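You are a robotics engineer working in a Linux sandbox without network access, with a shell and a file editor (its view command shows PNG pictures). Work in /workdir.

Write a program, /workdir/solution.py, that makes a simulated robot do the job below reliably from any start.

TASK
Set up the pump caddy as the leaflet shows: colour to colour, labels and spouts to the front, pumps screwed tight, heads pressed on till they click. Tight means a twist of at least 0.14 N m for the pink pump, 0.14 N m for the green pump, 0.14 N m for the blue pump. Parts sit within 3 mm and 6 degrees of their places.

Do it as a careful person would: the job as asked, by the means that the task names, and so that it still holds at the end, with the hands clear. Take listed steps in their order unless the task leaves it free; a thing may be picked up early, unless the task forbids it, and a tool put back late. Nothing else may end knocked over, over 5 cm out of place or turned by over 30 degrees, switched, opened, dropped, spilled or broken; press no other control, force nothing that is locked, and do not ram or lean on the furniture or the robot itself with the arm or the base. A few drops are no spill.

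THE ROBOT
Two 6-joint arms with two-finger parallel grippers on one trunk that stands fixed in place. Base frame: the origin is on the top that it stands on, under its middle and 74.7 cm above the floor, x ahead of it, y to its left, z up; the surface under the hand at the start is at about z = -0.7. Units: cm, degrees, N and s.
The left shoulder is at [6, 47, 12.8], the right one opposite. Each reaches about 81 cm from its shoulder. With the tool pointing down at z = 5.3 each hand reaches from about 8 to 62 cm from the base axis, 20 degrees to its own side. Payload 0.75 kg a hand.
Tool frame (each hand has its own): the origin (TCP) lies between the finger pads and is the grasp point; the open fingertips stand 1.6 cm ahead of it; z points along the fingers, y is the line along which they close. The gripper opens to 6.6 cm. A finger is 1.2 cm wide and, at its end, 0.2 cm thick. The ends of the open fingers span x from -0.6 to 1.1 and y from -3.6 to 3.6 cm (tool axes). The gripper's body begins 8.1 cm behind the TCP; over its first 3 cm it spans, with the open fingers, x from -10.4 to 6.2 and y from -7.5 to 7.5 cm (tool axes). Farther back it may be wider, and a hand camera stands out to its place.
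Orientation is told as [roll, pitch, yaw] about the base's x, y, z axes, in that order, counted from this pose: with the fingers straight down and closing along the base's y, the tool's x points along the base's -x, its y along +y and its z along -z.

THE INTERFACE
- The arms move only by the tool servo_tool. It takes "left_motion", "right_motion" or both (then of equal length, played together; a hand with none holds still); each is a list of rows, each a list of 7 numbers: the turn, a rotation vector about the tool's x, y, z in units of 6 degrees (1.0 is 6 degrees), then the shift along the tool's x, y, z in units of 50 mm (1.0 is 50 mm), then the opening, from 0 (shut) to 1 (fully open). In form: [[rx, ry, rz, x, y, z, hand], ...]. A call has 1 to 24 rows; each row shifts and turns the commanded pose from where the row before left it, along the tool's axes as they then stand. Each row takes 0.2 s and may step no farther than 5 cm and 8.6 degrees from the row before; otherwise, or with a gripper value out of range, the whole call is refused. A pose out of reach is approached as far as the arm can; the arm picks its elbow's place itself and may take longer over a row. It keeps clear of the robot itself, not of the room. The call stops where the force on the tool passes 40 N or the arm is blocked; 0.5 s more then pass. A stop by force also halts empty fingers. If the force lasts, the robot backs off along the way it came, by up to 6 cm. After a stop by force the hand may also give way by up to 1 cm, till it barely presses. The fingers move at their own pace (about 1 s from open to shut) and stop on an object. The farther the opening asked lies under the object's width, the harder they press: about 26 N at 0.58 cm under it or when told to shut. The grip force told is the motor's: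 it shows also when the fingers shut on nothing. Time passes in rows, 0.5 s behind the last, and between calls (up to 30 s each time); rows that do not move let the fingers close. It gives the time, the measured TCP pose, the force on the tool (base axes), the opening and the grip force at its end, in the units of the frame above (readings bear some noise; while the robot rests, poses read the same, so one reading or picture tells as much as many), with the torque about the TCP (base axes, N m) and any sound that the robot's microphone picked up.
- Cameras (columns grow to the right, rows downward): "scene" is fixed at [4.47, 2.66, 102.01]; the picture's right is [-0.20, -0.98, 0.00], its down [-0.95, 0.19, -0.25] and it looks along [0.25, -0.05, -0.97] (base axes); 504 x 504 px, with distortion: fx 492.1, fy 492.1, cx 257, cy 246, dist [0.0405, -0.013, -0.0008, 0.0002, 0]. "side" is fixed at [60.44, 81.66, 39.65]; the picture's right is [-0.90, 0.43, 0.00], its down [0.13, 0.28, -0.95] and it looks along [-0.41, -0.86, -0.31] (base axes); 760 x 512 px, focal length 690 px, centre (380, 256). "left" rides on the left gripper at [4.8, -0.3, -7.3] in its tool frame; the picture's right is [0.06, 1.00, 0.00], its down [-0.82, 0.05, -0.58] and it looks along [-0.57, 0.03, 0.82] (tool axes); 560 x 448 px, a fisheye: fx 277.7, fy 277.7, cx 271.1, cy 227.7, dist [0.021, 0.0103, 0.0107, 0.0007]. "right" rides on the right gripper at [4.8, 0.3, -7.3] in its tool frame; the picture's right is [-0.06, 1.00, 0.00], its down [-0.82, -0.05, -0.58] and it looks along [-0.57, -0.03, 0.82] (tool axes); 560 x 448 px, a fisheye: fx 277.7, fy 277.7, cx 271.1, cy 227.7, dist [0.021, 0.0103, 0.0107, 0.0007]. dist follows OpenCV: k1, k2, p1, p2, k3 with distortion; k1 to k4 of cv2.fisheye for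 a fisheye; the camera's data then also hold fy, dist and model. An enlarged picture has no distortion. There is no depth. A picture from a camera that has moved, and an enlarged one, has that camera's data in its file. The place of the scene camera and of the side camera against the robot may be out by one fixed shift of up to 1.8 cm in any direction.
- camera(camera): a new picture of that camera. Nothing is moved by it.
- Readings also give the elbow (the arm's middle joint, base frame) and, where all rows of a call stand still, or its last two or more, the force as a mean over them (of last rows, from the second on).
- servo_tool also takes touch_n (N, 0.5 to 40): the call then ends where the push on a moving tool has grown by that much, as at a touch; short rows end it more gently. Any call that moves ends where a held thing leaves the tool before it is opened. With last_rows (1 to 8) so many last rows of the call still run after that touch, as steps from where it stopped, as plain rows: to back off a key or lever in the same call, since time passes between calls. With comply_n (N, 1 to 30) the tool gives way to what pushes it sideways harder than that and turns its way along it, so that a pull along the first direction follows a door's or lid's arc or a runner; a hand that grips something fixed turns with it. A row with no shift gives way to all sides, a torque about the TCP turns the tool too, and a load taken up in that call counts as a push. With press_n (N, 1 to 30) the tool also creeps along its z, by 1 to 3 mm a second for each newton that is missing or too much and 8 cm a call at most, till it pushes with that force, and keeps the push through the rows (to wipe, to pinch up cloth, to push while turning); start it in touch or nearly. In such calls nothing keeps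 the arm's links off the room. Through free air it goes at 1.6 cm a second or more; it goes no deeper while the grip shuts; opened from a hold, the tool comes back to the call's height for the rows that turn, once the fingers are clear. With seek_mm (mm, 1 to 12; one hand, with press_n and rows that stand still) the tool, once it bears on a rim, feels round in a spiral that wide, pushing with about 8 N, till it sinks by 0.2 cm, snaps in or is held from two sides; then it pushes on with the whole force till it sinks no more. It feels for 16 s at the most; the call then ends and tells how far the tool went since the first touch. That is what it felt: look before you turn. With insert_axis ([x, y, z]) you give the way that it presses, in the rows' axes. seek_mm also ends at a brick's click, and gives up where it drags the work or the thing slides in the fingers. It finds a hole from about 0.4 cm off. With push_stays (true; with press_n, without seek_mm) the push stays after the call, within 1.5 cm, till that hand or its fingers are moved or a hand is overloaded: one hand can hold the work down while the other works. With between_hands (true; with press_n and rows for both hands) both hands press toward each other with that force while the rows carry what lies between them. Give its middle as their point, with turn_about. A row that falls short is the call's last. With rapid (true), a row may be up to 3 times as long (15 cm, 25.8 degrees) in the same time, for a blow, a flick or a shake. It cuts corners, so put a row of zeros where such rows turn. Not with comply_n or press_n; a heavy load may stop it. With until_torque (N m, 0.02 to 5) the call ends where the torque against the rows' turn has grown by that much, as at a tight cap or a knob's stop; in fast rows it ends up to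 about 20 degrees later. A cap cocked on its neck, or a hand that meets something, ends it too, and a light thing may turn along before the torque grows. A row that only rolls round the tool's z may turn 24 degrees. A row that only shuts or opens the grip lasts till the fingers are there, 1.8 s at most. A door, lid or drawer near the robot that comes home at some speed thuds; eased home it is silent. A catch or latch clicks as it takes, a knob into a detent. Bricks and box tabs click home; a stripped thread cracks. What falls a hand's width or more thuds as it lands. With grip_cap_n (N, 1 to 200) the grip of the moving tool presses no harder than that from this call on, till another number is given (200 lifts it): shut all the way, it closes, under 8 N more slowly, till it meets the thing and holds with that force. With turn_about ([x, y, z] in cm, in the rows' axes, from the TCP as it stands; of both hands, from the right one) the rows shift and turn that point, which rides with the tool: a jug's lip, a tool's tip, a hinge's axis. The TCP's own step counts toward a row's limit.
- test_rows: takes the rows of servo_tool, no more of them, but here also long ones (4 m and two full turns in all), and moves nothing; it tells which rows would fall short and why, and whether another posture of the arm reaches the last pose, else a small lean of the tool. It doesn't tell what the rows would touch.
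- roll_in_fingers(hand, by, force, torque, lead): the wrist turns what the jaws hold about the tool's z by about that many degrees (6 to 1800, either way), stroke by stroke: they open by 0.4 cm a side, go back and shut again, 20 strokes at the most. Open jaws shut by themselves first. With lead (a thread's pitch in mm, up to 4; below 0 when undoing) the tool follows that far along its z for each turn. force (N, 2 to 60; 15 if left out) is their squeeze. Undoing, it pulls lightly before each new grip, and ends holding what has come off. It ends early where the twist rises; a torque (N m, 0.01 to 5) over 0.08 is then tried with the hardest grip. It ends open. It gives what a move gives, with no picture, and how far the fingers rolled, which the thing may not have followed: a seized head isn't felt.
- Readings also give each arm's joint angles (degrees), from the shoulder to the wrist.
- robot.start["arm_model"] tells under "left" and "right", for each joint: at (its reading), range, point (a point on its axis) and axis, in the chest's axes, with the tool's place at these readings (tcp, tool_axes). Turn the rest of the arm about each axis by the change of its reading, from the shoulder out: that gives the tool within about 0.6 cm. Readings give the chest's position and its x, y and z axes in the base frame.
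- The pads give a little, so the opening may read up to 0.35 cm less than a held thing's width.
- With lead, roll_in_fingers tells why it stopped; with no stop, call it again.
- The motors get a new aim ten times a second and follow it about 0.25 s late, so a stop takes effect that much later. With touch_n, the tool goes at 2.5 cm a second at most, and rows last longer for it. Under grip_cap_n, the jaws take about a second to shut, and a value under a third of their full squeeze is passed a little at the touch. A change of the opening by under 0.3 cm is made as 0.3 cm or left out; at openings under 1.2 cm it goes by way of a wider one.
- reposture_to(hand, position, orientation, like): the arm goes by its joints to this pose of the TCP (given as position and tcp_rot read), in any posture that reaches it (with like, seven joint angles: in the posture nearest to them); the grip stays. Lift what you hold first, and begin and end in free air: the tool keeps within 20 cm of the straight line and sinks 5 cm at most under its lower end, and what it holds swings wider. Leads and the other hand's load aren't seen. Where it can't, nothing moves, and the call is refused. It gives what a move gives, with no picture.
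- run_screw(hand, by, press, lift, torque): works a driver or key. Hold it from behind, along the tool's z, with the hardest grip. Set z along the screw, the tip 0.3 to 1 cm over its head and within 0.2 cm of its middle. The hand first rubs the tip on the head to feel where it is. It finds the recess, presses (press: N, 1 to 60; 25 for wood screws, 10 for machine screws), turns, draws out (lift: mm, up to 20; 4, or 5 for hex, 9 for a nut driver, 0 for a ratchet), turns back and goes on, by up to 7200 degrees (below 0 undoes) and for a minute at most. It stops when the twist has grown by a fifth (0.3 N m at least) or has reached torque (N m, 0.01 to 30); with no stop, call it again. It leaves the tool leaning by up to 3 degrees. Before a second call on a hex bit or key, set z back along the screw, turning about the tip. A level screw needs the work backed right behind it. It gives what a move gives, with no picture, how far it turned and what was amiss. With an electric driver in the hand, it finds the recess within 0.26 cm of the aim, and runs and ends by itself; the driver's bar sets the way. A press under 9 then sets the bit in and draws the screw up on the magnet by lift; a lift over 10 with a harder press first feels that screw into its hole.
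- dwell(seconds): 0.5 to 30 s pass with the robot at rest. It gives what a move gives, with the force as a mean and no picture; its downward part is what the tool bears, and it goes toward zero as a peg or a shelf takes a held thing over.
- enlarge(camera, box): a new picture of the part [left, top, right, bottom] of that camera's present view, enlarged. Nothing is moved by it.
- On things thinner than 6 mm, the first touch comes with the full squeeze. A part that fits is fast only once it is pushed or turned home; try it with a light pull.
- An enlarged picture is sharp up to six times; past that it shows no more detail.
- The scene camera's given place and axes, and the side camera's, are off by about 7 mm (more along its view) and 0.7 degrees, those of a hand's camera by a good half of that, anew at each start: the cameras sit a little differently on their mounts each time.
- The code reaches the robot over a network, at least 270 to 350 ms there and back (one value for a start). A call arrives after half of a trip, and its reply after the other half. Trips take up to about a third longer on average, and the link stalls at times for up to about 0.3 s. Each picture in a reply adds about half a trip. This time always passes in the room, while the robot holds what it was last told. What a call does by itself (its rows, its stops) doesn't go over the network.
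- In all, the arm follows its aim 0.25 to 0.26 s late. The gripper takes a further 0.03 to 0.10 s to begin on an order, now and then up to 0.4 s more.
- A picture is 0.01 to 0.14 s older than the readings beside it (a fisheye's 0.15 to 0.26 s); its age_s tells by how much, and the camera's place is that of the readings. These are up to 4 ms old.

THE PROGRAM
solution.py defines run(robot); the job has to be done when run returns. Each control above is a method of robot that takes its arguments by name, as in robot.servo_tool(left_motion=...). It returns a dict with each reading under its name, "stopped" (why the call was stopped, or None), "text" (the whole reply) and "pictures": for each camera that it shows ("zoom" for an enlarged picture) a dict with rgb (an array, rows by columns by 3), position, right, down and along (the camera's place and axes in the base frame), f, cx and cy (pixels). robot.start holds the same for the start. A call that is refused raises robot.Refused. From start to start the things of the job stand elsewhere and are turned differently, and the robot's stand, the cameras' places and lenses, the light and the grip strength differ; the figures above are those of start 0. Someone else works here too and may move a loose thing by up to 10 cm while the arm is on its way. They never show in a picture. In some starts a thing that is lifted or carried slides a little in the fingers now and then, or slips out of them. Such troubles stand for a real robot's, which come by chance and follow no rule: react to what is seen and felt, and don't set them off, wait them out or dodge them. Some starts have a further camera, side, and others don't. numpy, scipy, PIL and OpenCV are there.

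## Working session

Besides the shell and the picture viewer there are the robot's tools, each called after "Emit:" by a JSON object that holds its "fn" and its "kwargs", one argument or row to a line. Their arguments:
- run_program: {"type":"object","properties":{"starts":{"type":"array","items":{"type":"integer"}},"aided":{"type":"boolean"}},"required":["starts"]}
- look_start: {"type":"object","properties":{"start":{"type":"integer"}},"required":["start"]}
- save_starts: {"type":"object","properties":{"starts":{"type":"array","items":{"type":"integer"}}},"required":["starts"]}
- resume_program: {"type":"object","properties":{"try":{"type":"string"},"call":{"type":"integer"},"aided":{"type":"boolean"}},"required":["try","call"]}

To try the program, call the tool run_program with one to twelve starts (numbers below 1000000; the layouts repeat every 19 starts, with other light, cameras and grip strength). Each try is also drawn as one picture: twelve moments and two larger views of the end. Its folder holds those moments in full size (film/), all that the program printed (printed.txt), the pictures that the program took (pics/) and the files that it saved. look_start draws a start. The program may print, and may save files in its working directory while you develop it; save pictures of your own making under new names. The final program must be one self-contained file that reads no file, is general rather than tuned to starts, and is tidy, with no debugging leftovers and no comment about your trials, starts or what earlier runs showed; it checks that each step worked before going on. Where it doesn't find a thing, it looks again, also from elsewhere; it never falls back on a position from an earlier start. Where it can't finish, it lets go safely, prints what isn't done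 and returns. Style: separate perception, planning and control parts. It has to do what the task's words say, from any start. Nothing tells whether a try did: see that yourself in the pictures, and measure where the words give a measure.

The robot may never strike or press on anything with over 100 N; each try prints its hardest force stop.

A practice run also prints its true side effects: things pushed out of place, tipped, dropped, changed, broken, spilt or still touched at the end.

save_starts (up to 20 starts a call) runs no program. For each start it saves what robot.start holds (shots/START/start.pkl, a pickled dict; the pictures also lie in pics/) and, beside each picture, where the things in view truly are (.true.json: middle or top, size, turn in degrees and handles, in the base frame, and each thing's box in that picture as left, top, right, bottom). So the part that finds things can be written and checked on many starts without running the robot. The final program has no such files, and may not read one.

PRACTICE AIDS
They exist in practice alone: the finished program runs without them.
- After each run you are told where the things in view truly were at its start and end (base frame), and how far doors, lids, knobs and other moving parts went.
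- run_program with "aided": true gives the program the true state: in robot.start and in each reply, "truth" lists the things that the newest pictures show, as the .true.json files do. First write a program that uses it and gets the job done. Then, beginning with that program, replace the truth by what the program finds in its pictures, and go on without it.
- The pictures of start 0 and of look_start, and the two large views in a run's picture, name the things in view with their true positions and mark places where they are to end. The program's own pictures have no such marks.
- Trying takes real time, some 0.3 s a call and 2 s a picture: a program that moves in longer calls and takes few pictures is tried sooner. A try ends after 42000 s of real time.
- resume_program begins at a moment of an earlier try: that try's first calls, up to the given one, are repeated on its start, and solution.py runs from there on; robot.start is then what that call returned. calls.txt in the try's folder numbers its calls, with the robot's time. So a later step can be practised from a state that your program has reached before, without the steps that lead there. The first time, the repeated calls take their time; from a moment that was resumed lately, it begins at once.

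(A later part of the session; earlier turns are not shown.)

```bash
cd /workdir && cp -r src bak/src_036 && python3 dev/final.py && wc -l solution.py && grep -nE "log\(|truth|keep_picture|DEV|open\(|pickle|start [0-9]|trial|earlier" solution.py; sed -n 1,60p solution.py
```

```text
lines 2727 leftovers []
long []
unused ['_']
 unused in turn_told_by {'points'}
 unused in steady {'place'}
 unused in shows_to {'eye', 'others'}
 unused in look_round {'eye'}
2727 solution.py
842:        return np.log(red / blue)
849:    def unlike(self, earlier):
850:        """How unlike an earlier picture from the same place each pixel is, from 0 to 1."""
851:        now, then = (np.log(cv2.GaussianBlur(picture.rgb, (0, 0), 0.8) + 0.15) for picture in (self, earlier))
1016:        for reach in np.geomspace(widest, self.LEAST_REACH, 2 + int(math.log(widest / self.LEAST_REACH, 1.7))):
1208:    def trials(self, pixel, up, ground, play):
1233:            tried = self.trials(centre, up, self.world.surface(x, y), np.minimum(np.ptp(pixels, axis=0) // 2 + 2, 60))
1244:                 for match in self.trials(pixel, up, level, 4 * self.rim)]
"""Sets up the pump caddy: drip trough, bottles, pumps and pump heads, in the leaflet's order.

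Parts of the program:
  geometry    poses and the arms' kinematics
  models      the shapes of the parts and of the fingers
  perception  pictures, fitting of models to edges, finding the parts, calibration of the arms
  planning    choice of grips, arms and free places
  control     moving an arm precisely in spite of its friction
  task        the steps of the job, each with its check

Lengths are in cm; joint angles are in degrees, other angles in radians unless a name says otherwise.
"""
import collections
import contextlib
import copy
import functools
import itertools
import math
import re

import cv2
import numpy as np
from scipy.linalg import block_diag
from scipy.spatial import ConvexHull
from scipy.spatial.distance import cdist
from scipy.spatial.transform import Rotation

COLOURS = ("pink", "green", "blue")
SIDES = ("left", "right")
DEG = math.pi / 180


class Trouble(Exception):
    """A step did not go as planned."""


# ======================================================================================
# Geometry
# ======================================================================================

X, Y, Z = np.eye(3)
FINGERS_DOWN = np.diag([-1.0, 1.0, -1.0])


def unit(v):
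    v = np.asarray(v, float)
    return v / np.maximum(np.linalg.norm(v, axis=-1, keepdims=True), 1e-12)


def rot(vector):
    return cv2.Rodrigues(np.asarray(vector, float).reshape(3, 1))[0]


def rot_vector(matrix):
    return Rotation.from_matrix(matrix).as_rotvec()


def rot_between(start, end):
    """The least turn that takes one direction to another."""
    axis, cosine = np.cross(unit(start), unit(end)), unit(start) @ unit(end)
```

```bash
cd /workdir && cat src/40_sight.py
```

```text
# ======================================================================================
# Perception: the scene camera
# ======================================================================================

def resting_spread(part, place, shift, turn_deg):
    """The covariance of a part's pose as it rests on something."""
    tilt = 0.3 if tilt_of(place) < 25 * DEG else 2.0
    pivot = place[:3, 3] if part.seated else apply(place, part.middle)
    return carried(spread([shift, shift, 0.15], [tilt, tilt, turn_deg]), pivot, place[:3, 3])


def loose_spread(part, place, shift, turn_deg):
    """The covariance of the pose of a part that may lie in any way."""
    return carried(spread(shift, turn_deg), apply(place, part.middle), place[:3, 3])


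def fit_part(picture, part, place, doubts, others, least_points=12):
    """Fits a part near a pose with ever wider covariances; a wider one has to give clearly more support."""
    best, best_worth = None, -math.inf
    for handicap, doubt in zip(itertools.count(0, 0.08), doubts):
        if best_worth > 0.93 - handicap:
            break
        things = [part.at(place, doubt)] + [other.at(seen=False) for other in others if other.name != part.name]
        fit = Fit(picture, things, spacing=4.0)
        support = fit.support[part.name] if fit.count[part.name] > least_points else 0.0
        log("measure", part.name, "sup %.2f n %d" % (support, fit.count[part.name]), fmt(twist_between(place, fit.poses[part.name])), "at", fit.poses[part.name][:3, 3])
        found = fit.poses[part.name]
        if not part.turn_told_by(fit.met[part.name]):
            found = found @ pose(rot(Z * yaw_of(inverse(found) @ place)))
        if support - handicap > best_worth:
            best, best_worth = Match(support, found), support - handicap
            kept = fit  # DEV
    keep_picture(picture, kept)
    return best


def side_colours(picture, bottle, things):
    """For each side of a bottle, from the front round to the right: +1 a label, -1 plain, 0 not seen."""
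    eye, verdicts = picture.pose[:3, 3], np.zeros(4)
    patch = np.array([[x, -BOTTLE_WIDTH / 2, LABEL_HEIGHT + z]
                      for x in np.linspace(-1.2, 1.2, 5) for z in np.linspace(-1.4, 1.4, 6)])
    for k in range(4):
        side = bottle.pose @ pose(rot(Z * k * math.pi / 2))
        points = apply(side, patch)
        pixels = picture.project(points)
        shown = picture.shows(pixels) & (unit(eye - points) @ -side[:3, 1] > 0.3)
        if shown.any():
            shown[shown] = ~hidden(eye, points[shown], things)
        if shown.sum() >= 8 and np.sqrt(np.linalg.eigvalsh(np.cov(pixels[shown].T))[0]) > 1.5:
            coloured = picture.sample(picture.mask(bottle.colour), pixels[shown]).mean()
            log(bottle.name, "side", k, "coloured %.2f facing %.2f" % (coloured, unit(eye - points[0]) @ -side[:3, 1]))
            verdicts[k] = 1 if coloured < 0.35 else -1 if coloured > 0.8 else 0
    return verdicts


class SceneCamera:
    """Finds the caddy and the parts from above."""

    def __init__(self, robot):
        self.robot = robot
        self.world, self.picture = None, None
        self.first_picture, self.first_bare = None, None  # the first survey, and where no part lay in it
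        self.placing = np.eye(4)  # from the camera's told pose to its true pose in the world

    def shoot(self):
        self.picture = Picture(self.robot.camera(camera="scene")["pictures"]["scene"])
        self.set_placing(self.placing)
        return self.picture

    def set_placing(self, placing):
        self.placing, self.picture.pose = placing, placing @ self.picture.told

    def enlarge(self, points, border, own_white=False):
        """An enlarged picture of these points, as a rule with the same white as the whole one."""
        whole = self.picture
        pixels = whole.project(points)
        half = np.ptp(pixels, axis=0).max() / 2 + border * whole.f[0] / whole.pose[2, 3]
        half = np.clip(half, whole.size.min() / 12, whole.size.min() / 2 - 1)
        middle = np.clip((pixels.min(0) + pixels.max(0)) / 2, half, whole.size - 1 - half)
        box = [int(round(value)) for value in (*(middle - half), *(middle + half))]
        data = self.robot.enlarge(camera="scene", box=box)["pictures"]["zoom"]
        same = whole.rgb[box[1]:box[3], box[0]:box[2]].mean((0, 1))
        picture = Picture(data, None if own_white else data["rgb"].mean((0, 1)) / same)
        picture.pose = self.placing @ picture.told
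        return picture

    def fit_caddy(self, place, order):
        """Fits the caddy near a pose in the base frame. Gives the support and the placing that goes with it."""
        caddy, fits = Thing("caddy", caddy_shape(order), np.eye(4)), []
        self.set_placing(inverse(place))
        near = self.enlarge(caddy.shape.vertices, 3)
        for shift, turn in ((0.3, 2.0), (1.5, 4.0)):
            near.pose = self.placing @ near.told
            doubt = carried(spread([shift, shift, 2.0], [0.7, 0.7, turn]), np.zeros(3), near.pose[:3, 3])
            fits.append(Match(Fit(near, [caddy], doubt).support["caddy"], near.pose @ inverse(near.told)))
        log("caddy", [round(fit.score, 2) for fit in fits], place[:3, 3], order)
        return fits[1] if fits[1].score > fits[0].score + 0.08 else fits[0]

    def find_caddy(self):
        """Sets up the world about the caddy, by the help of the other cameras if need be. Gives None if none shows."""
        self.placing = np.eye(4)
        views = [self.shoot(), self.enlarge(box_corners((15, 45), (-25, 25), (0,)), 3, own_white=True)]
        views += [Picture(data) for name, data in self.robot.start["pictures"].items() if name != "scene"]
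        for bleached, view in itertools.product((False, True), views):
            guesses = caddy_guesses(view, np.zeros(3), bleached)[:6]
            fits = [(*self.fit_caddy(place, order), order) for place, order in guesses]
            support, placing, order = max(fits, key=lambda fit: fit[0], default=(0.0, None, None))
            if support > 0.7:
                self.set_placing(placing)
                self.world = World(order, placing)
                return self.world
        return None

    def still_there(self, part):
        if part.pose is None:
            return False
        score, place = Search(self.picture, part, self.world).match(part.pose, 4)
        return score > 0.62 and np.linalg.norm(place[:3, 3] - part.pose[:3, 3]) < 0.7

    def find(self, part):
        """Searches the last picture for a lost part, likelier close to where it was, and checks it enlarged."""
        def merit(match):
            return match.score - 0.003 * np.linalg.norm((apply(match.place, part.middle) - part.last_seen)[:2])

        best, looked_at = None, []
        for guess in sorted(Search(self.picture, part, self.world).candidates(), key=merit, reverse=True)[:5]:
            middle = apply(guess.place, part.middle)
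            if any(np.linalg.norm(middle - point) < 4 for point in looked_at):
                continue
            looked_at.append(middle)
            picture = self.enlarge(apply(guess.place, part.shape.vertices), 3)
            for score, place in Search(picture, part, self.world).candidates()[:3] + [guess]:
                doubts = [resting_spread(part, place, shift, 4) for shift in (0.2, 0.5)]
                support, found = fit_part(picture, part, place, doubts, self.world.things())
                worth = merit(Match(0.4 * score + 0.6 * support, place))
                log(part.name, "cand %.2f sup %.2f" % (score, support), found[:3, 3], found[2, :3])
                if (score > 0.55 or support > 0.8) and (not best or worth > best[0]):
                    best = worth, found, picture
            if best and best[0] > 0.68:
                break
        if best and best[0] > 0.4:
            part.note(best[1])
            if isinstance(part, Bottle):
                part.note_sides(side_colours(best[2], part, self.world.things(part)))

    def follow_caddy(self):
        """Notes where the caddy stands, should it have been pushed."""
        world, caddy = self.world, self.world.caddy
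        for place in [caddy.pose] + [place for place, _ in caddy_guesses(self.picture, world.base[:3, 3])[:3]]:
            contents = [part.at(place @ inverse(caddy.pose) @ part.pose)
                        for part in world.parts if part.over_seat(part.pose)]
            doubts = [spread([shift, shift, 0.01], [0.01, 0.01, 4 * shift]) for shift in (0.2, 1.0)]
            corners = caddy.shape.vertices
            support, found = fit_part(self.enlarge(apply(place, corners), 3), caddy, place, doubts, contents)
            if abs(apply(found, corners) - apply(caddy.pose, corners)).max() < 0.4 and support > 0.4:
                return
            if support > 0.6:
                world.move_caddy(found)
                return

    def survey(self):
        """Brings the poses of the loose things up to date."""
        world, picture = self.world, self.shoot()
        if self.first_picture:
            picture.arrived = picture.unlike(self.first_picture) * self.first_bare
            picture.still_bare = self.first_bare - picture.arrived
            self.follow_caddy()
        parts = (*world.bottles, *world.heads, *world.pumps, world.trough)
        moved = [part for part in parts if not (part.caught or part.over_seat(part.pose) or self.still_there(part))]
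        for part in moved:
            part.lose()
        for part in moved:
            self.find(part)
        if world.rack is None:
            world.add_rack()
        if not self.first_picture:
            covered = sum(paint(picture, thing.pose, thing.shape.solids, 0, picture.size, 1.0)
                          for thing in world.things(world.caddy))
            self.first_picture, self.first_bare = picture, cv2.dilate(covered, np.ones((9, 9))) == 0


# ======================================================================================
# Perception: the hand cameras
# ======================================================================================

class HandCamera:
    """Measures, from close by, where its hand truly is and how the parts lie."""

    HELD_FAST, SLIPPED = spread([0.15, 0.1, 0.15], [0.6, 0.8, 1.0]), spread([0.6, 0.15, 0.6], [2, 10, 6])
    MOUNT_GUESSES = box_corners((-0.6, 0, 0.6), (-0.6, 0, 0.6), (-1.6, -0.8, 0, 0.8, 1.6))  # in the camera's frame
    LEAST_SUPPORT = 0.55

    def __init__(self, robot, arm, world):
        self.robot, self.arm, self.world = robot, arm, world
        self.white, self.picture = None, None
        self.doubt = None  # the covariance of the last picture's pose
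        self.misses_caddy = False  # whether that picture should show the caddy plainly and does not

    def shoot(self):
        arm = self.arm
        data = self.robot.camera(camera=arm.side)["pictures"][arm.side]
        self.picture = Picture(data, self.white)
        arm.q = arm.kinematics.refine(arm.q, self.picture.told @ inverse(arm.told_mount))
        self.picture.pose = arm.tool @ arm.calibration.mount
        self.doubt = arm.calibration.camera_spread(arm.q)
        return self.picture

    def look(self):
        """Takes a picture and brings the poses of the hand and of its load up to date."""
        self.shoot()
        if self.arm.held:
            self.measure_load()
        self.fix_hand()

    def riders(self):
        arm = self.arm
        fingers = Thing("fingers", fingers_shape(round(arm.width, 1)), arm.tool, seen=False)
        return [fingers] + ([arm.held.at(arm.load, seen=False)] if arm.held else [])

    def scenery(self, *without):
        return [t.at(seen=False) for t in self.world.things(self.arm.held, *without)]

    def fix_hand(self, seed=np.eye(4)):
        """Corrects the hand's pose by the caddy in the last picture. Tells whether enough of the caddy showed."""
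        arm, picture, caddy = self.arm, self.picture, self.world.caddy
        before, picture.pose = picture.pose, seed @ picture.pose
        riders = [t.at(seed @ t.pose) for t in self.riders()]
        fit = Fit(picture, [caddy.at()] + self.scenery(caddy), self.doubt, riders)
        log("fix", arm.side, "sup %.2f n %d" % (fit.support["caddy"], fit.count["caddy"]), fmt(twist_between(before, picture.pose)))
        keep_picture(picture, fit)
        self.misses_caddy = fit.expected["caddy"] > 100 and fit.support["caddy"] < 0.3
        if fit.support["caddy"] < 0.65 or fit.count["caddy"] < 40:
            picture.pose = before
            return False
        arm.calibration.add_sighting(arm.q, picture.pose, np.linalg.inv(fit.weight - 0.99 * fit.prior_weight))
        arm.correction = rigid(picture.pose @ inverse(arm.calibration.camera(arm.q)[0]))
        self.doubt = fit.spreads["camera"]
        return True

    def first_fix(self):
        """Like fix_hand, for a hand that may be centimetres from where it is thought to be."""
        guesses = caddy_guesses(self.picture, self.world.base[:3, 3])
        seeds = [inverse(place) for place, _ in guesses if np.linalg.norm(place[:3, 3]) < 12]
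        return any(self.fix_hand(seed) for seed in seeds[:2] + [np.eye(4)])

    def fix_mount(self):
        """Finds the camera's place on the hand from the open fingers in the last picture."""
        arm, picture, fits = self.arm, self.picture, []
        fingers = Thing("fingers", fingers_shape(round(arm.width, 2)), np.eye(4))
        for offset in self.MOUNT_GUESSES:
            picture.pose = arm.told_mount @ pose(position=offset)
            fit = Fit(picture, [fingers], spread(0.3, 0.35))
            fits.append((fit.support["fingers"], picture.pose, fit.spreads["camera"]))
        support, mount, covariance = max(fits, key=lambda found: found[0])
        log("mount", "sup %.2f" % support, fmt(twist_between(arm.told_mount, mount)))
        if support > 0.8:
            arm.calibration.add_mount_sighting(mount, covariance + spread(0.03, 0.05))
        picture.pose = arm.tool @ arm.calibration.mount

    def measure(self, part, place, doubts):
        """Fits a part that is not in the hand; the doubt about the camera's pose adds to those about its own."""
        seen_from = carried(self.doubt, self.picture.pose[:3, 3], place[:3, 3])
        doubts = [doubt + seen_from for doubt in doubts]
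        return fit_part(self.picture, part, place, doubts, self.scenery() + self.riders())

    def measure_at_rest(self, part, place, shift=0.3, turn_deg=3.0):
        doubts = [resting_spread(part, place, k * shift, k * turn_deg) for k in (1, 3)]
        return self.measure(part, place, doubts + [loose_spread(part, place, 1.5 * shift, 2 * turn_deg)])

    def locate(self, part, place, shift=0.3, turn_deg=3.0):
        """The pose of a part that rests near `place`, level or else askew; None if it does not show there."""
        support, found = self.measure_at_rest(part, place, shift, turn_deg)
        return found if support > self.LEAST_SUPPORT else None

    def sight(self, part, place):
        """Notes and gives the pose of a part that has to be near `place`."""
        found = self.locate(part, place)
        if found is None:
            part.lose()
            raise Trouble(f"the {part.name} is not where it was")
        part.note(found)
        return part.pose

    def search(self, part):
        """Searches the whole of the last picture for a part, however it lies. Gives its pose or None."""
        search = Search(self.picture, part, self.world, self.riders())
        believed = [] if part.pose is None else [part.pose]
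        guesses = [match.place for match in search.candidates()[:3] if match.score > 0.4]
        suspects = [apply(place, part.middle) for place in believed + guesses[:1]]

        def level_fits():
            for place in believed + guesses + ([part.seat] if part.colour and part.host_in_place else []):
                yield self.measure_at_rest(part, place)

        def askew_fits():
            for place, axis in itertools.product(believed, (X, -X, Y, -Y)):
                tilted = place @ pose(rot(axis * 14 * DEG), part.middle) @ pose(position=-part.middle)
                yield self.measure(part, tilted, [loose_spread(part, tilted, 0.8, 7)])
            for middle in suspects if suspects and np.ptp(suspects, axis=0).max() > 3 else suspects[-1:]:
                for _, place in search.askew(middle)[:10]:
                    yield self.measure(part, place, [loose_spread(part, place, 0.4, 6)])

        best = Match(self.LEAST_SUPPORT, None)
        for fits, lead in ((level_fits(), 0.04), (askew_fits(), 0.1)):
            for match in fits:
                if match.score > best.score + lead and self.world.bears(part, match.place):
                    best = match
                if best.score > 0.85:
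                    return best.place
        return best.place

    def measure_load(self):
        """Finds how the load lies in the fingers; a wide departure from the last hold is fitted anew."""
        arm = self.arm
        for _ in range(3):
            tool, load = arm.tool, arm.load
            doubts = [carried(doubt, tool[:3, 3], load[:3, 3], tool[:3, :3])
                      for doubt in (self.HELD_FAST, self.SLIPPED)]
            support, found = fit_part(self.picture, arm.held, load, doubts, self.scenery() + self.riders(), 36)
            if support > 0.62:
                arm.hold = rigid(inverse(tool) @ found)
            if np.linalg.norm(twist_between(load, arm.load)[3:]) < 6 * DEG:
                return

    def read_label(self, bottle):
        bottle.note_sides(side_colours(self.picture, bottle, self.scenery(bottle) + self.riders()))
```

Emit:
{"fn": "run_program", "kwargs": {
  "starts": [447,448,449,450,451,452,453,454,455,456,457,458],
  "aided": false
}}

```text
start 447: the program ran to its end; ended at 1105 s after 595 calls; force stops 0; side effects: none; picture: runs/037_start447/film.png
truly, at the start (base frame, cm): pink shampoo bottle middle [42.7, 18.1, 6.0], turned -169.0 degrees; green conditioner bottle middle [32.1, 7.3, 6.0], turned -126.0 degrees; blue body wash bottle middle [22.6, 22.6, 6.0], turned 124.0 degrees; drip trough middle [41.6, -2.7, 1.8], turned -112.0 degrees; pink pump middle [17.4, -32.8, 7.0], turned -102.0 degrees; pink pump head middle [24.7, -25.3, 1.9], turned -24.0 degrees; green pump middle [31.1, -35.7, 7.0], turned -102.0 degrees; green pump head middle [17.6, -24.6, 1.9], turned -102.0 degrees; blue pump middle [24.2, -34.3, 7.0], turned -102.0 degrees; blue pump head middle [31.3,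 -27.6, 1.9], turned -102.0 degrees; pump caddy middle [25.7, -8.5, 2.6], turned -102.0 degrees; caddy work board middle [41.3, -11.9, 4.5], turned -102.0 degrees; caddy leaflet middle [59.1, -9.6, 14.0], turned -102.0 degrees; orange coupling middle [36.4, 31.9, 1.6], turned -110.0 degrees; green coupling middle [27.2, 33.9, 1.6], turned -110.0 degrees; inlet block middle [53.4, 32.1, 4.7], turned -102.0 degrees
truly, at the end (base frame, cm): pink shampoo bottle middle [29.8, -2.1, 6.8], turned -102.0 degrees; green conditioner bottle middle [28.3, -9.1, 6.8], turned -104.0 degrees; blue body wash bottle middle [26.7, -16.1, 6.8], turned -103.0 degrees; drip trough middle [22.4, -7.8, 4.4], turned -102.0 degrees; pink pump middle [29.8, -2.1, 8.6], turned -69.0 degrees; pink pump head middle [28.4, -1.8, 14.3], turned -102.0 degrees; green pump middle [28.3, -9.1, 8.6], turned -82.0 degrees; green pump head middle [26.8, -8.8, 14.3], turned -101.0 degrees; blue pump middle [26.7, -16.1, 8.6], turned -97.0 degrees; blue pump head middle [25.3, -15.8, 14.3], turned -102.0 degrees; blue pyjama shorts middle [16.5, -68.8, 3.1], its own corners (two of the hem, then the upper outer ends) [[14.5, -73.2, 0.0], [26.1, -75.2, 0.0], [29.8, -64.8, 0.3], [15.7, -59.2, 0.2]], the middle of its top edge [24.4, -68.3, 0.0], 19% lying open; blue coupling middle [33.1, 38.8, 1.6], turned -110.0 degrees; green coupling middle [27.2, 33.9, 1.6], turned -110.0 degrees; pink coupling middle [42.3, 36.8, 1.6], turned -110.0 degrees; orange coupling middle [36.4, 31.9, 1.6], turned -110.0 degrees; dosing pump middle [56.8, 53.9, 6.2], turned -102.0 degrees
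The pump caddy is set up. Twist read on the pumps: pink 0.30, green 0.32, blue 0.31 N m.

start 448: the program ran to its end; ended at 1080 s after 567 calls; force stops 0; side effects: none; picture: runs/037_start448/film.png
truly, at the start (base frame, cm): pink shampoo bottle middle [36.6, 21.2, 6.1], turned 107.0 degrees; green conditioner bottle middle [46.9, 13.6, 6.1], turned -100.0 degrees; blue body wash bottle middle [26.4, 24.1, 6.1], turned 152.0 degrees; drip trough middle [45.9, -14.4, 1.9], turned 77.0 degrees; pink pump middle [25.2, -29.9, 7.1], turned -91.0 degrees; pink pump head middle [31.0, -21.5, 2.0], turned 177.0 degrees; green pump middle [39.2, -30.0, 7.1], turned -91.0 degrees; green pump head middle [23.5, -23.0, 2.0], turned 38.0 degrees; blue pump middle [32.2, -29.9, 7.1], turned -91.0 degrees; blue pump head middle [37.8, -22.0, 2.0], turned -91.0 degrees; pump caddy middle [28.4, -4.4, 2.7], turned -91.0 degrees; caddy work board middle [44.4, -4.5, 4.6], turned -91.0 degrees; caddy leaflet middle [61.4, 1.3, 14.1], turned -91.0 degrees; orange coupling middle [30.7, 37.3, 1.7], turned -99.0 degrees; green coupling middle [21.3, 37.4, 1.7], turned -99.0 degrees
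truly, at the end (base frame, cm): pink shampoo bottle middle [31.0, 2.8, 6.9], turned -91.0 degrees; green conditioner bottle middle [31.0, -4.4, 6.9], turned -92.0 degrees; blue body wash bottle middle [30.9, -11.6, 6.9], turned -91.0 degrees; drip trough middle [25.0, -4.3, 4.5], turned 89.0 degrees; pink pump middle [31.0, 2.8, 8.7], turned -81.0 degrees; pink pump head middle [29.5, 2.7, 14.4], turned -90.0 degrees; green pump middle [31.0, -4.4, 8.7], turned -53.0 degrees; green pump head middle [29.5, -4.4, 14.4], turned -91.0 degrees; blue pump middle [30.9, -11.6, 8.7], turned -41.0 degrees; blue pump head middle [29.4, -11.6, 14.3], turned -91.0 degrees; blue pyjama shorts middle [31.5, -65.3, 3.3], its own corners (two of the hem, then the upper outer ends) [[30.5, -70.1, 0.1], [42.3, -69.6, 0.1], [43.8, -58.7, 0.4], [28.8, -56.0, 0.3]], the middle of its top edge [39.2, -63.3, 0.1], 19% lying open; blue coupling middle [26.1, 43.4, 1.7], turned -99.0 degrees; pink coupling middle [35.5, 43.3, 1.7], turned -99.0 degrees; orange coupling middle [30.7, 37.3, 1.7], turned -99.0 degrees; green coupling middle [21.3, 37.4, 1.7], turned -99.0 degrees; doser work board middle [45.1, 64.5, 2.9], turned -91.0 degrees
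The pump caddy is set up. Twist read on the pumps: pink 0.31, green 0.28, blue 0.25 N m.

start 449: the program ran to its end; ended at 1123 s after 603 calls; force stops 0; side effects: none; picture: runs/037_start449/film.png
truly, at the start (base frame, cm): pink shampoo bottle middle [50.6, 20.2, 5.7], turned 33.0 degrees; green conditioner bottle middle [21.4, 17.0, 5.7], turned -12.0 degrees; blue body wash bottle middle [46.3, 5.9, 5.7], turned -61.0 degrees; drip trough middle [45.9, -7.4, 1.4], turned 67.0 degrees; pink pump middle [23.8, -31.4, 6.6], turned -96.0 degrees; pink pump head middle [29.9, -24.5, 1.6], turned 140.0 degrees; green pump middle [37.7, -32.8, 6.6], turned -96.0 degrees; green pump head middle [23.1, -23.3, 1.6], turned -96.0 degrees; blue pump middle [30.8, -32.1, 6.6], turned -96.0 degrees; blue pump head middle [37.0, -24.7, 1.6], turned -96.0 degrees; pump caddy middle [29.3, -6.3, 2.2], turned -96.0 degrees; caddy work board middle [45.2, -7.9, 4.2], turned -96.0 degrees; caddy leaflet middle [62.6, -3.6, 13.7], turned -96.0 degrees; orange coupling middle [35.2, 35.0, 1.2], turned -104.0 degrees; green coupling middle [25.9, 36.0, 1.2], turned -104.0 degrees
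truly, at the end (base frame, cm): pink shampoo bottle middle [32.6, 0.5, 6.5], turned -96.0 degrees; green conditioner bottle middle [31.8, -6.6, 6.5], turned -97.0 degrees; blue body wash bottle middle [31.1, -13.8, 6.5], turned -97.0 degrees; drip trough middle [25.8, -6.1, 4.0], turned 84.0 degrees; pink pump middle [32.6, 0.5, 8.3], turned -69.0 degrees; pink pump head middle [31.1, 0.7, 13.9], turned -96.0 degrees; green pump middle [31.8, -6.6, 8.3], turned -92.0 degrees; green pump head middle [30.3, -6.4, 13.9], turned -96.0 degrees; blue pump middle [31.1, -13.8, 8.3], turned -73.0 degrees; blue pump head middle [29.7, -13.6, 13.9], turned -96.0 degrees; blue pyjama shorts middle [27.0, -67.3, 2.8], its own corners (two of the hem, then the upper outer ends) [[25.5, -72.0, -0.4], [37.3, -72.5, -0.4], [39.8, -61.8, 0.0], [25.2, -57.8, -0.2]], the middle of its top edge [34.9, -65.9, -0.4], 19% lying open; blue coupling middle [31.1, 41.5, 1.2], turned -104.0 degrees; green coupling middle [25.9, 36.0, 1.2], turned -104.0 degrees; pink coupling middle [40.5, 40.6, 1.2], turned -104.0 degrees; orange coupling middle [35.2, 35.0, 1.2], turned -104.0 degrees; dosing pump middle [53.0, 59.2, 5.9], turned -96.0 degrees
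The pump caddy is set up. Twist read on the pumps: pink 0.26, green 0.27, blue 0.29 N m.

start 450: the program ran to its end; ended at 951 s after 533 calls; force stops 0; side effects: none; picture: runs/037_start450/film.png
truly, at the start (base frame, cm): pink shampoo bottle middle [12.4, 13.8, 4.7], turned -119.0 degrees; green conditioner bottle middle [39.8, 17.0, 5.6], turned -2.0 degrees; blue body wash bottle middle [35.8, 8.9, 5.6], turned -44.0 degrees; drip trough middle [36.9, -14.9, 1.4], turned -86.0 degrees; pink pump middle [14.9, -32.9, 6.6], turned -104.0 degrees; pink pump head middle [22.2, -26.5, 1.5], turned -104.0 degrees; green pump middle [28.4, -36.4, 6.6], turned -104.0 degrees; green pump head middle [15.4, -24.8, 1.5], turned -104.0 degrees; blue pump middle [21.6, -34.7, 6.6], turned -104.0 degrees; blue pump head middle [29.0, -28.2, 1.5], turned -104.0 degrees; blue coupling middle [32.9, 38.0, 1.2], turned -112.0 degrees; pink coupling middle [42.0, 35.7, 1.2], turned -112.0 degrees; dosing pump middle [57.1, 52.3, 5.8], turned -104.0 degrees; orange coupling middle [36.0, 31.1, 1.2], turned -112.0 degrees; inlet block middle [53.0, 30.7, 4.3], turned -104.0 degrees; green coupling middle [26.9, 33.4, 1.2], turned -112.0 degrees
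truly, at the end (base frame, cm): pink shampoo bottle middle [28.2, -2.7, 6.4], turned -104.0 degrees; green conditioner bottle middle [26.5, -9.6, 6.4], turned -106.0 degrees; blue body wash bottle middle [24.7, -16.6, 6.4], turned -104.0 degrees; drip trough middle [20.6, -8.2, 4.0], turned -104.0 degrees; pink pump middle [28.2, -2.7, 8.2], turned -83.0 degrees; pink pump head middle [26.7, -2.3, 13.9], turned -104.0 degrees; green pump middle [26.5, -9.6, 8.2], turned -46.0 degrees; green pump head middle [25.0, -9.3, 13.9], turned -104.0 degrees; blue pump middle [24.7, -16.6, 8.2], turned -67.0 degrees; blue pump head middle [23.2, -16.2, 13.9], turned -104.0 degrees; blue pyjama shorts middle [12.7, -68.9, 2.7], its own corners (two of the hem, then the upper outer ends) [[10.6, -73.3, -0.4], [22.2, -75.6, -0.4], [26.2, -65.4, -0.1], [12.3, -59.2, -0.2]], the middle of its top edge [20.7, -68.7, -0.4], 19% lying open; blue coupling middle [32.9, 38.0, 1.2], turned -112.0 degrees; green coupling middle [26.9, 33.4, 1.2], turned -112.0 degrees; pink coupling middle [42.0, 35.7, 1.2], turned -112.0 degrees; orange coupling middle [36.0, 31.1, 1.2], turned -112.0 degrees; dosing pump middle [57.1, 52.3, 5.8], turned -104.0 degrees
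The pump caddy is set up. Twist read on the pumps: pink 0.28, green 0.29, blue 0.27 N m.

start 451: the program ran to its end; ended at 1264 s after 691 calls; force stops 0; side effects: none; picture: runs/037_start451/film.png
truly, at the start (base frame, cm): pink shampoo bottle middle [12.9, 17.7, 1.5], turned 133.0 degrees; green conditioner bottle middle [36.3, 27.4, 5.2], turned -176.0 degrees; blue body wash bottle middle [45.5, 28.4, 5.2], turned -60.0 degrees; drip trough middle [47.5, -7.9, 0.9], turned -90.0 degrees; pink pump middle [24.3, -25.8, 6.1], turned -93.0 degrees; pink pump head middle [30.2, -18.1, 1.1], turned -93.0 degrees; green pump middle [38.3, -26.4, 6.1], turned -93.0 degrees; green pump head middle [21.3, -19.0, 1.1], turned -55.0 degrees; blue pump middle [31.3, -26.1, 6.1], turned -93.0 degrees; blue pump head middle [37.2, -18.4, 1.1], turned -93.0 degrees; pump caddy middle [28.4, -0.5, 1.7], turned -93.0 degrees; caddy work board middle [44.4, -1.2, 3.7], turned -93.0 degrees; caddy leaflet middle [61.5, 4.1, 13.2], turned -93.0 degrees; orange coupling middle [32.2, 41.2, 0.7], turned -101.0 degrees; blue pyjama shorts middle [29.4, -61.5, 2.3], its own corners (two of the hem, then the upper outer ends) [[28.2, -66.2, -0.9], [40.0, -66.1, -0.9], [41.9, -55.3, -0.5], [27.1, -52.1, -0.7]], the middle of its top edge [37.2, -59.7, -0.8], 19% lying open; green coupling middle [22.8, 41.6, 0.7], turned -101.0 degrees
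truly, at the end (base frame, cm): pink shampoo bottle middle [31.3, 6.7, 6.0], turned -94.0 degrees; green conditioner bottle middle [31.0, -0.6, 6.0], turned -94.0 degrees; blue body wash bottle middle [30.7, -7.8, 6.0], turned -94.0 degrees; drip trough middle [25.0, -0.2, 3.5], turned -93.0 degrees; pink pump middle [31.3, 6.7, 7.8], turned -57.0 degrees; pink pump head middle [29.8, 6.7, 13.5], turned -93.0 degrees; green pump middle [31.0, -0.6, 7.8], turned -51.0 degrees; green pump head middle [29.6, -0.6, 13.6], turned -92.0 degrees; blue pump middle [30.7, -7.8, 7.8], turned -35.0 degrees; blue pump head middle [29.2, -7.7, 13.4], turned -92.0 degrees; blue pyjama shorts middle [29.4, -61.5, 2.3], its own corners (two of the hem, then the upper outer ends) [[28.2, -66.2, -0.9], [40.0, -66.1, -0.9], [41.9, -55.3, -0.5], [27.1, -52.1, -0.7]], the middle of its top edge [37.2, -59.7, -0.8], 19% lying open; blue coupling middle [27.8, 47.4, 0.7], turned -101.0 degrees; pink coupling middle [37.2, 46.9, 0.7], turned -101.0 degrees; green coupling middle [22.8, 41.6, 0.7], turned -101.0 degrees; orange coupling middle [32.2, 41.2, 0.7], turned -101.0 degrees; inlet block middle [48.9, 44.2, 3.8], turned -93.0 degrees
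Setback: the fingers met something on their way to the pink head.
The pump caddy is set up. Twist read on the pumps: pink 0.27, green 0.29, blue 0.27 N m.

start 452: the program ran to its end; ended at 1075 s after 572 calls; force stops 1, the hardest at 40 N; side effects: none; picture: runs/037_start452/film.png
truly, at the start (base frame, cm): pink shampoo bottle middle [42.6, 5.3, 5.7], turned 132.0 degrees; green conditioner bottle middle [40.9, 17.7, 5.7], turned 51.0 degrees; blue body wash bottle middle [20.9, 19.4, 5.7], turned -69.0 degrees; drip trough middle [39.6, -21.3, 1.5], turned -110.0 degrees; pink pump middle [16.0, -33.1, 6.7], turned -99.0 degrees; pink pump head middle [22.7, -26.1, 1.6], turned -99.0 degrees; green pump middle [29.8, -35.3, 6.7], turned -99.0 degrees; green pump head middle [15.8, -25.0, 1.6], turned -99.0 degrees; blue pump middle [22.9, -34.2, 6.7], turned -99.0 degrees; blue pump head middle [29.6, -27.2, 1.6], turned -99.0 degrees; dosing pump middle [50.7, 55.5, 5.9], turned -99.0 degrees; pink coupling middle [37.1, 37.7, 1.3], turned -107.0 degrees; inlet block middle [48.4, 33.6, 4.4], turned -99.0 degrees; blue coupling middle [27.8, 39.2, 1.3], turned -107.0 degrees; orange coupling middle [31.5, 32.5, 1.3], turned -107.0 degrees; doser work board middle [49.7, 57.2, 2.5], turned -99.0 degrees
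truly, at the end (base frame, cm): pink shampoo bottle middle [26.7, -1.7, 6.5], turned -101.0 degrees; green conditioner bottle middle [25.6, -8.8, 6.5], turned -99.0 degrees; blue body wash bottle middle [24.4, -15.9, 6.5], turned -101.0 degrees; drip trough middle [19.5, -7.8, 4.1], turned -99.0 degrees; pink pump middle [26.7, -1.7, 8.3], turned -63.0 degrees; pink pump head middle [25.2, -1.5, 14.0], turned -99.0 degrees; green pump middle [25.6, -8.8, 8.3], turned -36.0 degrees; green pump head middle [24.1, -8.5, 14.0], turned -99.0 degrees; blue pump middle [24.4, -15.9, 8.3], turned -53.0 degrees; blue pump head middle [22.9, -15.7, 14.0], turned -99.0 degrees; blue pyjama shorts middle [17.1, -69.1, 2.9], its own corners (two of the hem, then the upper outer ends) [[15.3, -73.7, -0.3], [27.0, -75.0, -0.3], [30.1, -64.4, 0.0], [15.8, -59.5, -0.1]], the middle of its top edge [25.0, -68.2, -0.3], 19% lying open; blue coupling middle [27.8, 39.2, 1.3], turned -107.0 degrees; dosing pump middle [50.7, 55.5, 5.9], turned -99.0 degrees; pink coupling middle [37.1, 37.7, 1.3], turned -107.0 degrees; green coupling middle [22.2, 34.0, 1.3], turned -107.0 degrees; orange coupling middle [31.5, 32.5, 1.3], turned -107.0 degrees
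Setback: the pink head is not where it was.
The pump caddy is set up. Twist read on the pumps: pink 0.28, green 0.27, blue 0.29 N m.

start 453: the program ran to its end; ended at 1071 s after 587 calls; force stops 0; side effects: none; picture: runs/037_start453/film.png
truly, at the start (base frame, cm): pink shampoo bottle middle [46.3, 19.4, 5.4], turned -174.0 degrees; green conditioner bottle middle [43.4, 9.2, 5.4], turned -144.0 degrees; blue body wash bottle middle [28.9, 9.3, 5.4], turned 141.0 degrees; drip trough middle [41.5, -7.8, 1.1], turned 105.0 degrees; pink pump middle [21.5, -32.4, 6.3], turned -99.0 degrees; pink pump head middle [28.3, -25.4, 1.3], turned -99.0 degrees; green pump middle [35.4, -34.7, 6.3], turned -99.0 degrees; green pump head middle [21.4, -24.3, 1.3], turned -99.0 degrees; blue pump middle [28.4, -33.5, 6.3], turned -99.0 degrees; blue pump head middle [36.9, -28.0, 1.3], turned 74.0 degrees; pump caddy middle [28.7, -7.7, 1.9], turned -99.0 degrees; caddy work board middle [44.4, -10.3, 3.9], turned -99.0 degrees; caddy leaflet middle [62.1, -7.2, 13.4], turned -99.0 degrees; orange coupling middle [37.3, 33.2, 0.9], turned -107.0 degrees; green coupling middle [28.1, 34.7, 0.9], turned -107.0 degrees; blue coupling middle [33.7, 39.8, 0.9], turned -107.0 degrees
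truly, at the end (base frame, cm): pink shampoo bottle middle [32.4, -1.1, 6.2], turned -101.0 degrees; green conditioner bottle middle [31.2, -8.2, 6.2], turned -101.0 degrees; blue body wash bottle middle [30.0, -15.3, 6.2], turned -100.0 degrees; drip trough middle [25.1, -7.2, 3.7], turned 80.0 degrees; pink pump middle [32.4, -1.1, 8.0], turned -63.0 degrees; pink pump head middle [30.9, -0.8, 13.7], turned -99.0 degrees; green pump middle [31.2, -8.2, 8.0], turned -88.0 degrees; green pump head middle [29.8, -8.0, 13.7], turned -98.0 degrees; blue pump middle [30.0, -15.3, 8.0], turned -67.0 degrees; blue pump head middle [28.5, -15.1, 13.8], turned -99.0 degrees; blue pyjama shorts middle [22.4, -68.4, 2.5], its own corners (two of the hem, then the upper outer ends) [[20.6, -73.0, -0.6], [32.4, -74.3, -0.6], [35.5, -63.8, -0.3], [21.2, -58.8, -0.5]], the middle of its top edge [30.3, -67.6, -0.6], 19% lying open; blue coupling middle [33.7, 39.8, 0.9], turned -107.0 degrees; green coupling middle [28.1, 34.7, 0.9], turned -107.0 degrees; pink coupling middle [42.9, 38.3, 0.9], turned -107.0 degrees; orange coupling middle [37.3, 33.2, 0.9], turned -107.0 degrees; dosing pump middle [56.6, 56.1, 5.6], turned -99.0 degrees
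The pump caddy is set up. Twist read on the pumps: pink 0.27, green 0.31, blue 0.29 N m.

start 454: the program ran to its end; ended at 1297 s after 679 calls; force stops 0; side effects: none; picture: runs/037_start454/film.png
truly, at the start (base frame, cm): pink shampoo bottle middle [33.9, 20.1, 5.5], turned 11.0 degrees; green conditioner bottle middle [25.0, 27.9, 5.5], turned -19.0 degrees; blue body wash bottle middle [11.3, 26.2, 1.8], turned -25.0 degrees; drip trough middle [47.2, 1.0, 1.3], turned 82.0 degrees; pink pump middle [28.5, -23.5, 6.5], turned -88.0 degrees; pink pump head middle [33.8, -15.3, 1.4], turned -88.0 degrees; green pump middle [42.5, -23.1, 6.5], turned -88.0 degrees; green pump head middle [26.8, -15.5, 1.4], turned -88.0 degrees; blue pump middle [35.5, -23.3, 6.5], turned -88.0 degrees; blue pump head middle [40.8, -15.1, 1.4], turned -88.0 degrees; pump caddy middle [30.8, 2.1, 2.1], turned -88.0 degrees; caddy work board middle [46.8, 2.5, 4.0], turned -88.0 degrees; caddy leaflet middle [63.5, 9.0, 13.5], turned -88.0 degrees; blue pyjama shorts middle [36.2, -58.7, 2.7], its own corners (two of the hem, then the upper outer ends) [[35.3, -63.5, -0.5], [47.1, -62.6, -0.5], [48.2, -51.6, -0.2], [33.2, -49.5, -0.3]], the middle of its top edge [43.8, -56.3, -0.5], 19% lying open; orange coupling middle [31.5, 43.9, 1.1], turned -96.0 degrees; green coupling middle [22.1, 43.6, 1.1], turned -96.0 degrees
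truly, at the end (base frame, cm): pink shampoo bottle middle [33.2, 9.4, 6.3], turned -90.0 degrees; green conditioner bottle middle [33.4, 2.2, 6.3], turned -90.0 degrees; blue body wash bottle middle [33.6, -5.0, 6.3], turned -90.0 degrees; drip trough middle [27.4, 2.1, 3.9], turned 92.0 degrees; pink pump middle [33.2, 9.4, 8.1], turned -91.0 degrees; pink pump head middle [31.7, 9.4, 13.8], turned -88.0 degrees; green pump middle [33.4, 2.2, 8.1], turned -74.0 degrees; green pump head middle [31.9, 2.1, 13.8], turned -88.0 degrees; blue pump middle [33.6, -5.0, 8.1], turned -65.0 degrees; blue pump head middle [32.1, -5.1, 13.8], turned -88.0 degrees; blue pyjama shorts middle [36.2, -58.7, 2.7], its own corners (two of the hem, then the upper outer ends) [[35.3, -63.5, -0.5], [47.1, -62.6, -0.5], [48.2, -51.6, -0.2], [33.2, -49.5, -0.3]], the middle of its top edge [43.8, -56.3, -0.5], 19% lying open; blue coupling middle [26.7, 49.8, 1.1], turned -96.0 degrees; pink coupling middle [36.1, 50.0, 1.1], turned -96.0 degrees; green coupling middle [22.1, 43.6, 1.1], turned -96.0 degrees; orange coupling middle [31.5, 43.9, 1.1], turned -96.0 degrees; inlet block middle [48.0, 48.1, 4.2], turned -88.0 degrees
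The pump caddy is set up. Twist read on the pumps: pink 0.25, green 0.27, blue 0.30 N m.

start 455: the program ran to its end; ended at 1197 s after 639 calls; force stops 0; side effects: none; picture: runs/037_start455/film.png
truly, at the start (base frame, cm): pink shampoo bottle middle [24.4, 18.6, 6.1], turned 1.0 degrees; green conditioner bottle middle [19.3, 10.6, 6.1], turned -37.0 degrees; blue body wash bottle middle [47.1, 17.3, 6.1], turned 89.0 degrees; drip trough middle [44.0, -22.6, 1.9], turned -95.0 degrees; pink pump middle [20.1, -33.3, 7.1], turned -95.0 degrees; pink pump head middle [26.3, -25.9, 2.0], turned -95.0 degrees; green pump middle [34.0, -34.6, 7.1], turned -95.0 degrees; green pump head middle [19.4, -25.2, 2.0], turned -95.0 degrees; blue pump middle [27.0, -34.0, 7.1], turned -95.0 degrees; blue pump head middle [33.3, -26.5, 2.0], turned -95.0 degrees; pump caddy middle [25.5, -8.2, 2.7], turned -95.0 degrees; caddy work board middle [41.4, -9.7, 4.6], turned -95.0 degrees; caddy leaflet middle [58.8, -5.4, 14.1], turned -95.0 degrees; orange coupling middle [31.4, 33.2, 1.7], turned -104.0 degrees; green coupling middle [22.0, 34.1, 1.7], turned -104.0 degrees; inlet block middle [48.2, 35.3, 4.8], turned -95.0 degrees
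truly, at the end (base frame, cm): pink shampoo bottle middle [28.8, -1.3, 6.9], turned -97.0 degrees; green conditioner bottle middle [28.1, -8.5, 6.9], turned -98.0 degrees; blue body wash bottle middle [27.3, -15.7, 6.9], turned -97.0 degrees; drip trough middle [22.0, -7.9, 4.5], turned -95.0 degrees; pink pump middle [28.8, -1.3, 8.7], turned -67.0 degrees; pink pump head middle [27.3, -1.2, 14.4], turned -96.0 degrees; green pump middle [28.1, -8.5, 8.7], turned -63.0 degrees; green pump head middle [26.5, -8.3, 14.3], turned -95.0 degrees; blue pump middle [27.3, -15.7, 8.7], turned -43.0 degrees; blue pump head middle [25.8, -15.5, 14.4], turned -96.0 degrees; blue pyjama shorts middle [23.4, -69.2, 3.3], its own corners (two of the hem, then the upper outer ends) [[21.9, -73.8, 0.1], [33.7, -74.4, 0.1], [36.1, -63.7, 0.4], [21.5, -59.7, 0.3]], the middle of its top edge [31.2, -67.8, 0.1], 19% lying open; blue coupling middle [27.3, 39.6, 1.7], turned -104.0 degrees; dosing pump middle [49.1, 57.4, 6.3], turned -95.0 degrees; pink coupling middle [36.6, 38.7, 1.7], turned -104.0 degrees; green coupling middle [22.0, 34.1, 1.7], turned -104.0 degrees; orange coupling middle [31.4, 33.2, 1.7], turned -104.0 degrees
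The pump caddy is set up. Twist read on the pumps: pink 0.26, green 0.28, blue 0.28 N m.

start 456: the program ran to its end; ended at 1224 s after 640 calls; force stops 0; side effects: none; picture: runs/037_start456/film.png
truly, at the start (base frame, cm): pink shampoo bottle middle [31.1, 24.8, 5.4], turned -28.0 degrees; green conditioner bottle middle [39.6, 11.2, 5.4], turned -67.0 degrees; blue body wash bottle middle [42.5, 31.8, 2.6], turned 99.0 degrees; drip trough middle [43.8, -5.8, 1.2], turned -99.0 degrees; pink pump middle [22.7, -28.5, 6.4], turned -99.0 degrees; pink pump head middle [29.3, -21.4, 1.3], turned -99.0 degrees; green pump middle [36.5, -30.5, 6.4], turned -99.0 degrees; green pump head middle [22.4, -20.3, 1.3], turned -99.0 degrees; blue pump middle [29.6, -29.5, 6.4], turned -99.0 degrees; blue pump head middle [36.2, -22.4, 1.3], turned -99.0 degrees; pump caddy middle [29.4, -3.7, 2.0], turned -99.0 degrees; caddy work board middle [45.2, -6.1, 3.9], turned -99.0 degrees; caddy leaflet middle [62.8, -2.6, 13.4], turned -99.0 degrees; orange coupling middle [37.5, 37.3, 1.0], turned -106.0 degrees; green coupling middle [28.2, 38.7, 1.0], turned -106.0 degrees; inlet block middle [54.4, 38.6, 4.1], turned -99.0 degrees
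truly, at the end (base frame, cm): pink shampoo bottle middle [33.0, 3.0, 6.2], turned -99.0 degrees; green conditioner bottle middle [32.0, -4.1, 6.2], turned -101.0 degrees; blue body wash bottle middle [30.9, -11.2, 6.2], turned -100.0 degrees; drip trough middle [26.0, -3.1, 3.8], turned -99.0 degrees; pink pump middle [33.0, 3.0, 8.0], turned -60.0 degrees; pink pump head middle [31.5, 3.2, 13.7], turned -98.0 degrees; green pump middle [32.0, -4.1, 8.0], turned -42.0 degrees; green pump head middle [30.5, -3.9, 13.7], turned -99.0 degrees; blue pump middle [30.9, -11.2, 8.0], turned -50.0 degrees; blue pump head middle [29.4, -11.0, 13.7], turned -99.0 degrees; blue pyjama shorts middle [24.1, -64.5, 2.6], its own corners (two of the hem, then the upper outer ends) [[22.4, -69.0, -0.6], [34.1, -70.2, -0.6], [37.1, -59.6, -0.3], [22.7, -54.9, -0.4]], the middle of its top edge [32.0, -63.5, -0.6], 19% lying open; blue coupling middle [33.7, 43.9, 1.0], turned -107.0 degrees; green coupling middle [28.2, 38.7, 1.0], turned -107.0 degrees; pink coupling middle [43.0, 42.5, 1.0], turned -107.0 degrees; orange coupling middle [37.5, 37.3, 1.0], turned -107.0 degrees; dosing pump middle [56.4, 60.5, 5.6], turned -99.0 degrees
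The pump caddy is set up. Twist read on the pumps: pink 0.29, green 0.28, blue 0.28 N m.

start 457: the program ran to its end; ended at 1321 s after 681 calls; force stops 0; side effects: none; picture: runs/037_start457/film.png
truly, at the start (base frame, cm): pink shampoo bottle middle [38.1, -11.4, 6.1], turned -149.0 degrees; green conditioner bottle middle [9.0, 14.1, 5.2], turned -112.0 degrees; blue body wash bottle middle [35.8, 30.9, 3.3], turned -22.0 degrees; drip trough middle [39.5, 2.1, 1.8], turned 57.0 degrees; pink pump middle [19.5, -31.0, 7.0], turned -94.0 degrees; pink pump head middle [25.5, -23.4, 2.0], turned -94.0 degrees; green pump middle [33.5, -31.9, 7.0], turned -94.0 degrees; green pump head middle [18.5, -23.0, 2.0], turned -94.0 degrees; blue pump middle [26.5, -31.5, 7.0], turned -94.0 degrees; blue pump head middle [32.5, -23.9, 2.0], turned -94.0 degrees; inlet block middle [45.5, 38.4, 4.7], turned -94.0 degrees; dosing pump middle [45.7, 60.5, 6.3], turned -94.0 degrees; pink coupling middle [33.8, 41.4, 1.6], turned -102.0 degrees; tube chart middle [60.7, 51.0, 14.1], turned -94.0 degrees; orange coupling middle [28.7, 35.8, 1.6], turned -102.0 degrees; blue coupling middle [24.4, 42.0, 1.6], turned -102.0 degrees
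truly, at the end (base frame, cm): pink shampoo bottle middle [27.2, 1.2, 6.9], turned -95.0 degrees; green conditioner bottle middle [26.7, -6.0, 6.9], turned -96.0 degrees; blue body wash bottle middle [26.2, -13.2, 6.9], turned -96.0 degrees; drip trough middle [20.6, -5.7, 4.4], turned 86.0 degrees; pink pump middle [27.2, 1.2, 8.7], turned -84.0 degrees; pink pump head middle [25.7, 1.3, 14.3], turned -93.0 degrees; green pump middle [26.7, -6.0, 8.7], turned -101.0 degrees; green pump head middle [25.2, -5.9, 14.4], turned -93.0 degrees; blue pump middle [26.2, -13.2, 8.7], turned -72.0 degrees; blue pump head middle [24.7, -13.1, 14.3], turned -94.0 degrees; blue pyjama shorts middle [23.9, -66.8, 3.2], its own corners (two of the hem, then the upper outer ends) [[22.6, -71.5, 0.1], [34.4, -71.7, 0.1], [36.5, -60.9, 0.4], [21.7, -57.4, 0.2]], the middle of its top edge [31.7, -65.2, 0.1], 19% lying open; blue coupling middle [24.4, 42.0, 1.6], turned -102.0 degrees; dosing pump middle [45.7, 60.5, 6.3], turned -94.0 degrees; pink coupling middle [33.8, 41.4, 1.6], turned -102.0 degrees; orange coupling middle [28.7, 35.8, 1.6], turned -102.0 degrees; green coupling middle [19.3, 36.4, 1.6], turned -102.0 degrees
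Setback: the left arm was stopped on its way: stopped in row 8 (left hand): the held thing left the tool; the commanded pose is now the measured one.
Setback: the pink head is not where it was.
The pump caddy is set up. Twist read on the pumps: pink 0.25, green 0.25, blue 0.27 N m.

start 458: the program ran to its end; ended at 1168 s after 635 calls; force stops 1, the hardest at 40 N; side effects: none; picture: runs/037_start458/film.png
truly, at the start (base frame, cm): pink shampoo bottle middle [49.3, 18.7, 6.0], turned 6.0 degrees; green conditioner bottle middle [20.2, 16.7, 6.0], turned 150.0 degrees; blue body wash bottle middle [41.4, 16.7, 6.0], turned 76.0 degrees; drip trough middle [42.8, -6.3, 1.7], turned -94.0 degrees; pink pump middle [23.5, -30.4, 6.9], turned -94.0 degrees; pink pump head middle [29.6, -22.9, 1.9], turned -94.0 degrees; green pump middle [37.5, -31.5, 6.9], turned -94.0 degrees; green pump head middle [22.6, -22.4, 1.9], turned -94.0 degrees; blue pump middle [30.5, -31.0, 6.9], turned -94.0 degrees; blue pump head middle [38.1, -21.4, 1.9], turned 134.0 degrees; pump caddy middle [28.4, -5.2, 2.5], turned -94.0 degrees; caddy work board middle [44.3, -6.4, 4.5], turned -94.0 degrees; caddy leaflet middle [61.6, -1.7, 14.0], turned -94.0 degrees; blue pyjama shorts middle [27.6, -66.3, 3.1], its own corners (two of the hem, then the upper outer ends) [[26.2, -70.9, -0.1], [38.0, -71.2, 0.0], [40.2, -60.5, 0.3], [25.5, -56.8, 0.1]], the middle of its top edge [35.4, -64.7, 0.0], 19% lying open; orange coupling middle [33.4, 36.2, 1.5], turned -102.0 degrees; green coupling middle [24.0, 36.9, 1.5], turned -102.0 degrees
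truly, at the end (base frame, cm): pink shampoo bottle middle [31.5, 1.7, 6.8], turned -95.0 degrees; green conditioner bottle middle [31.0, -5.4, 6.8], turned -96.0 degrees; blue body wash bottle middle [30.4, -12.7, 6.8], turned -95.0 degrees; drip trough middle [24.9, -4.9, 4.3], turned -94.0 degrees; pink pump middle [31.5, 1.7, 8.6], turned -80.0 degrees; pink pump head middle [30.1, 1.8, 14.4], turned -94.0 degrees; green pump middle [31.0, -5.4, 8.6], turned -56.0 degrees; green pump head middle [29.5, -5.3, 14.3], turned -95.0 degrees; blue pump middle [30.4, -12.7, 8.6], turned -59.0 degrees; blue pump head middle [29.0, -12.5, 14.3], turned -94.0 degrees; blue pyjama shorts middle [27.6, -66.3, 3.1], its own corners (two of the hem, then the upper outer ends) [[26.2, -70.9, -0.1], [38.0, -71.2, 0.0], [40.2, -60.5, 0.3], [25.5, -56.8, 0.1]], the middle of its top edge [35.4, -64.7, 0.0], 19% lying open; blue coupling middle [29.2, 42.6, 1.5], turned -102.0 degrees; pink coupling middle [38.5, 41.9, 1.5], turned -102.0 degrees; green coupling middle [24.0, 36.9, 1.5], turned -102.0 degrees; dosing pump middle [50.6, 60.8, 6.2], turned -94.0 degrees; orange coupling middle [33.4, 36.2, 1.5], turned -102.0 degrees
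Setback: the trough is not where it was.
Setback: the green bottle is not where it was.
The pump caddy is set up. Twist read on the pumps: pink 0.26, green 0.27, blue 0.26 N m.
```

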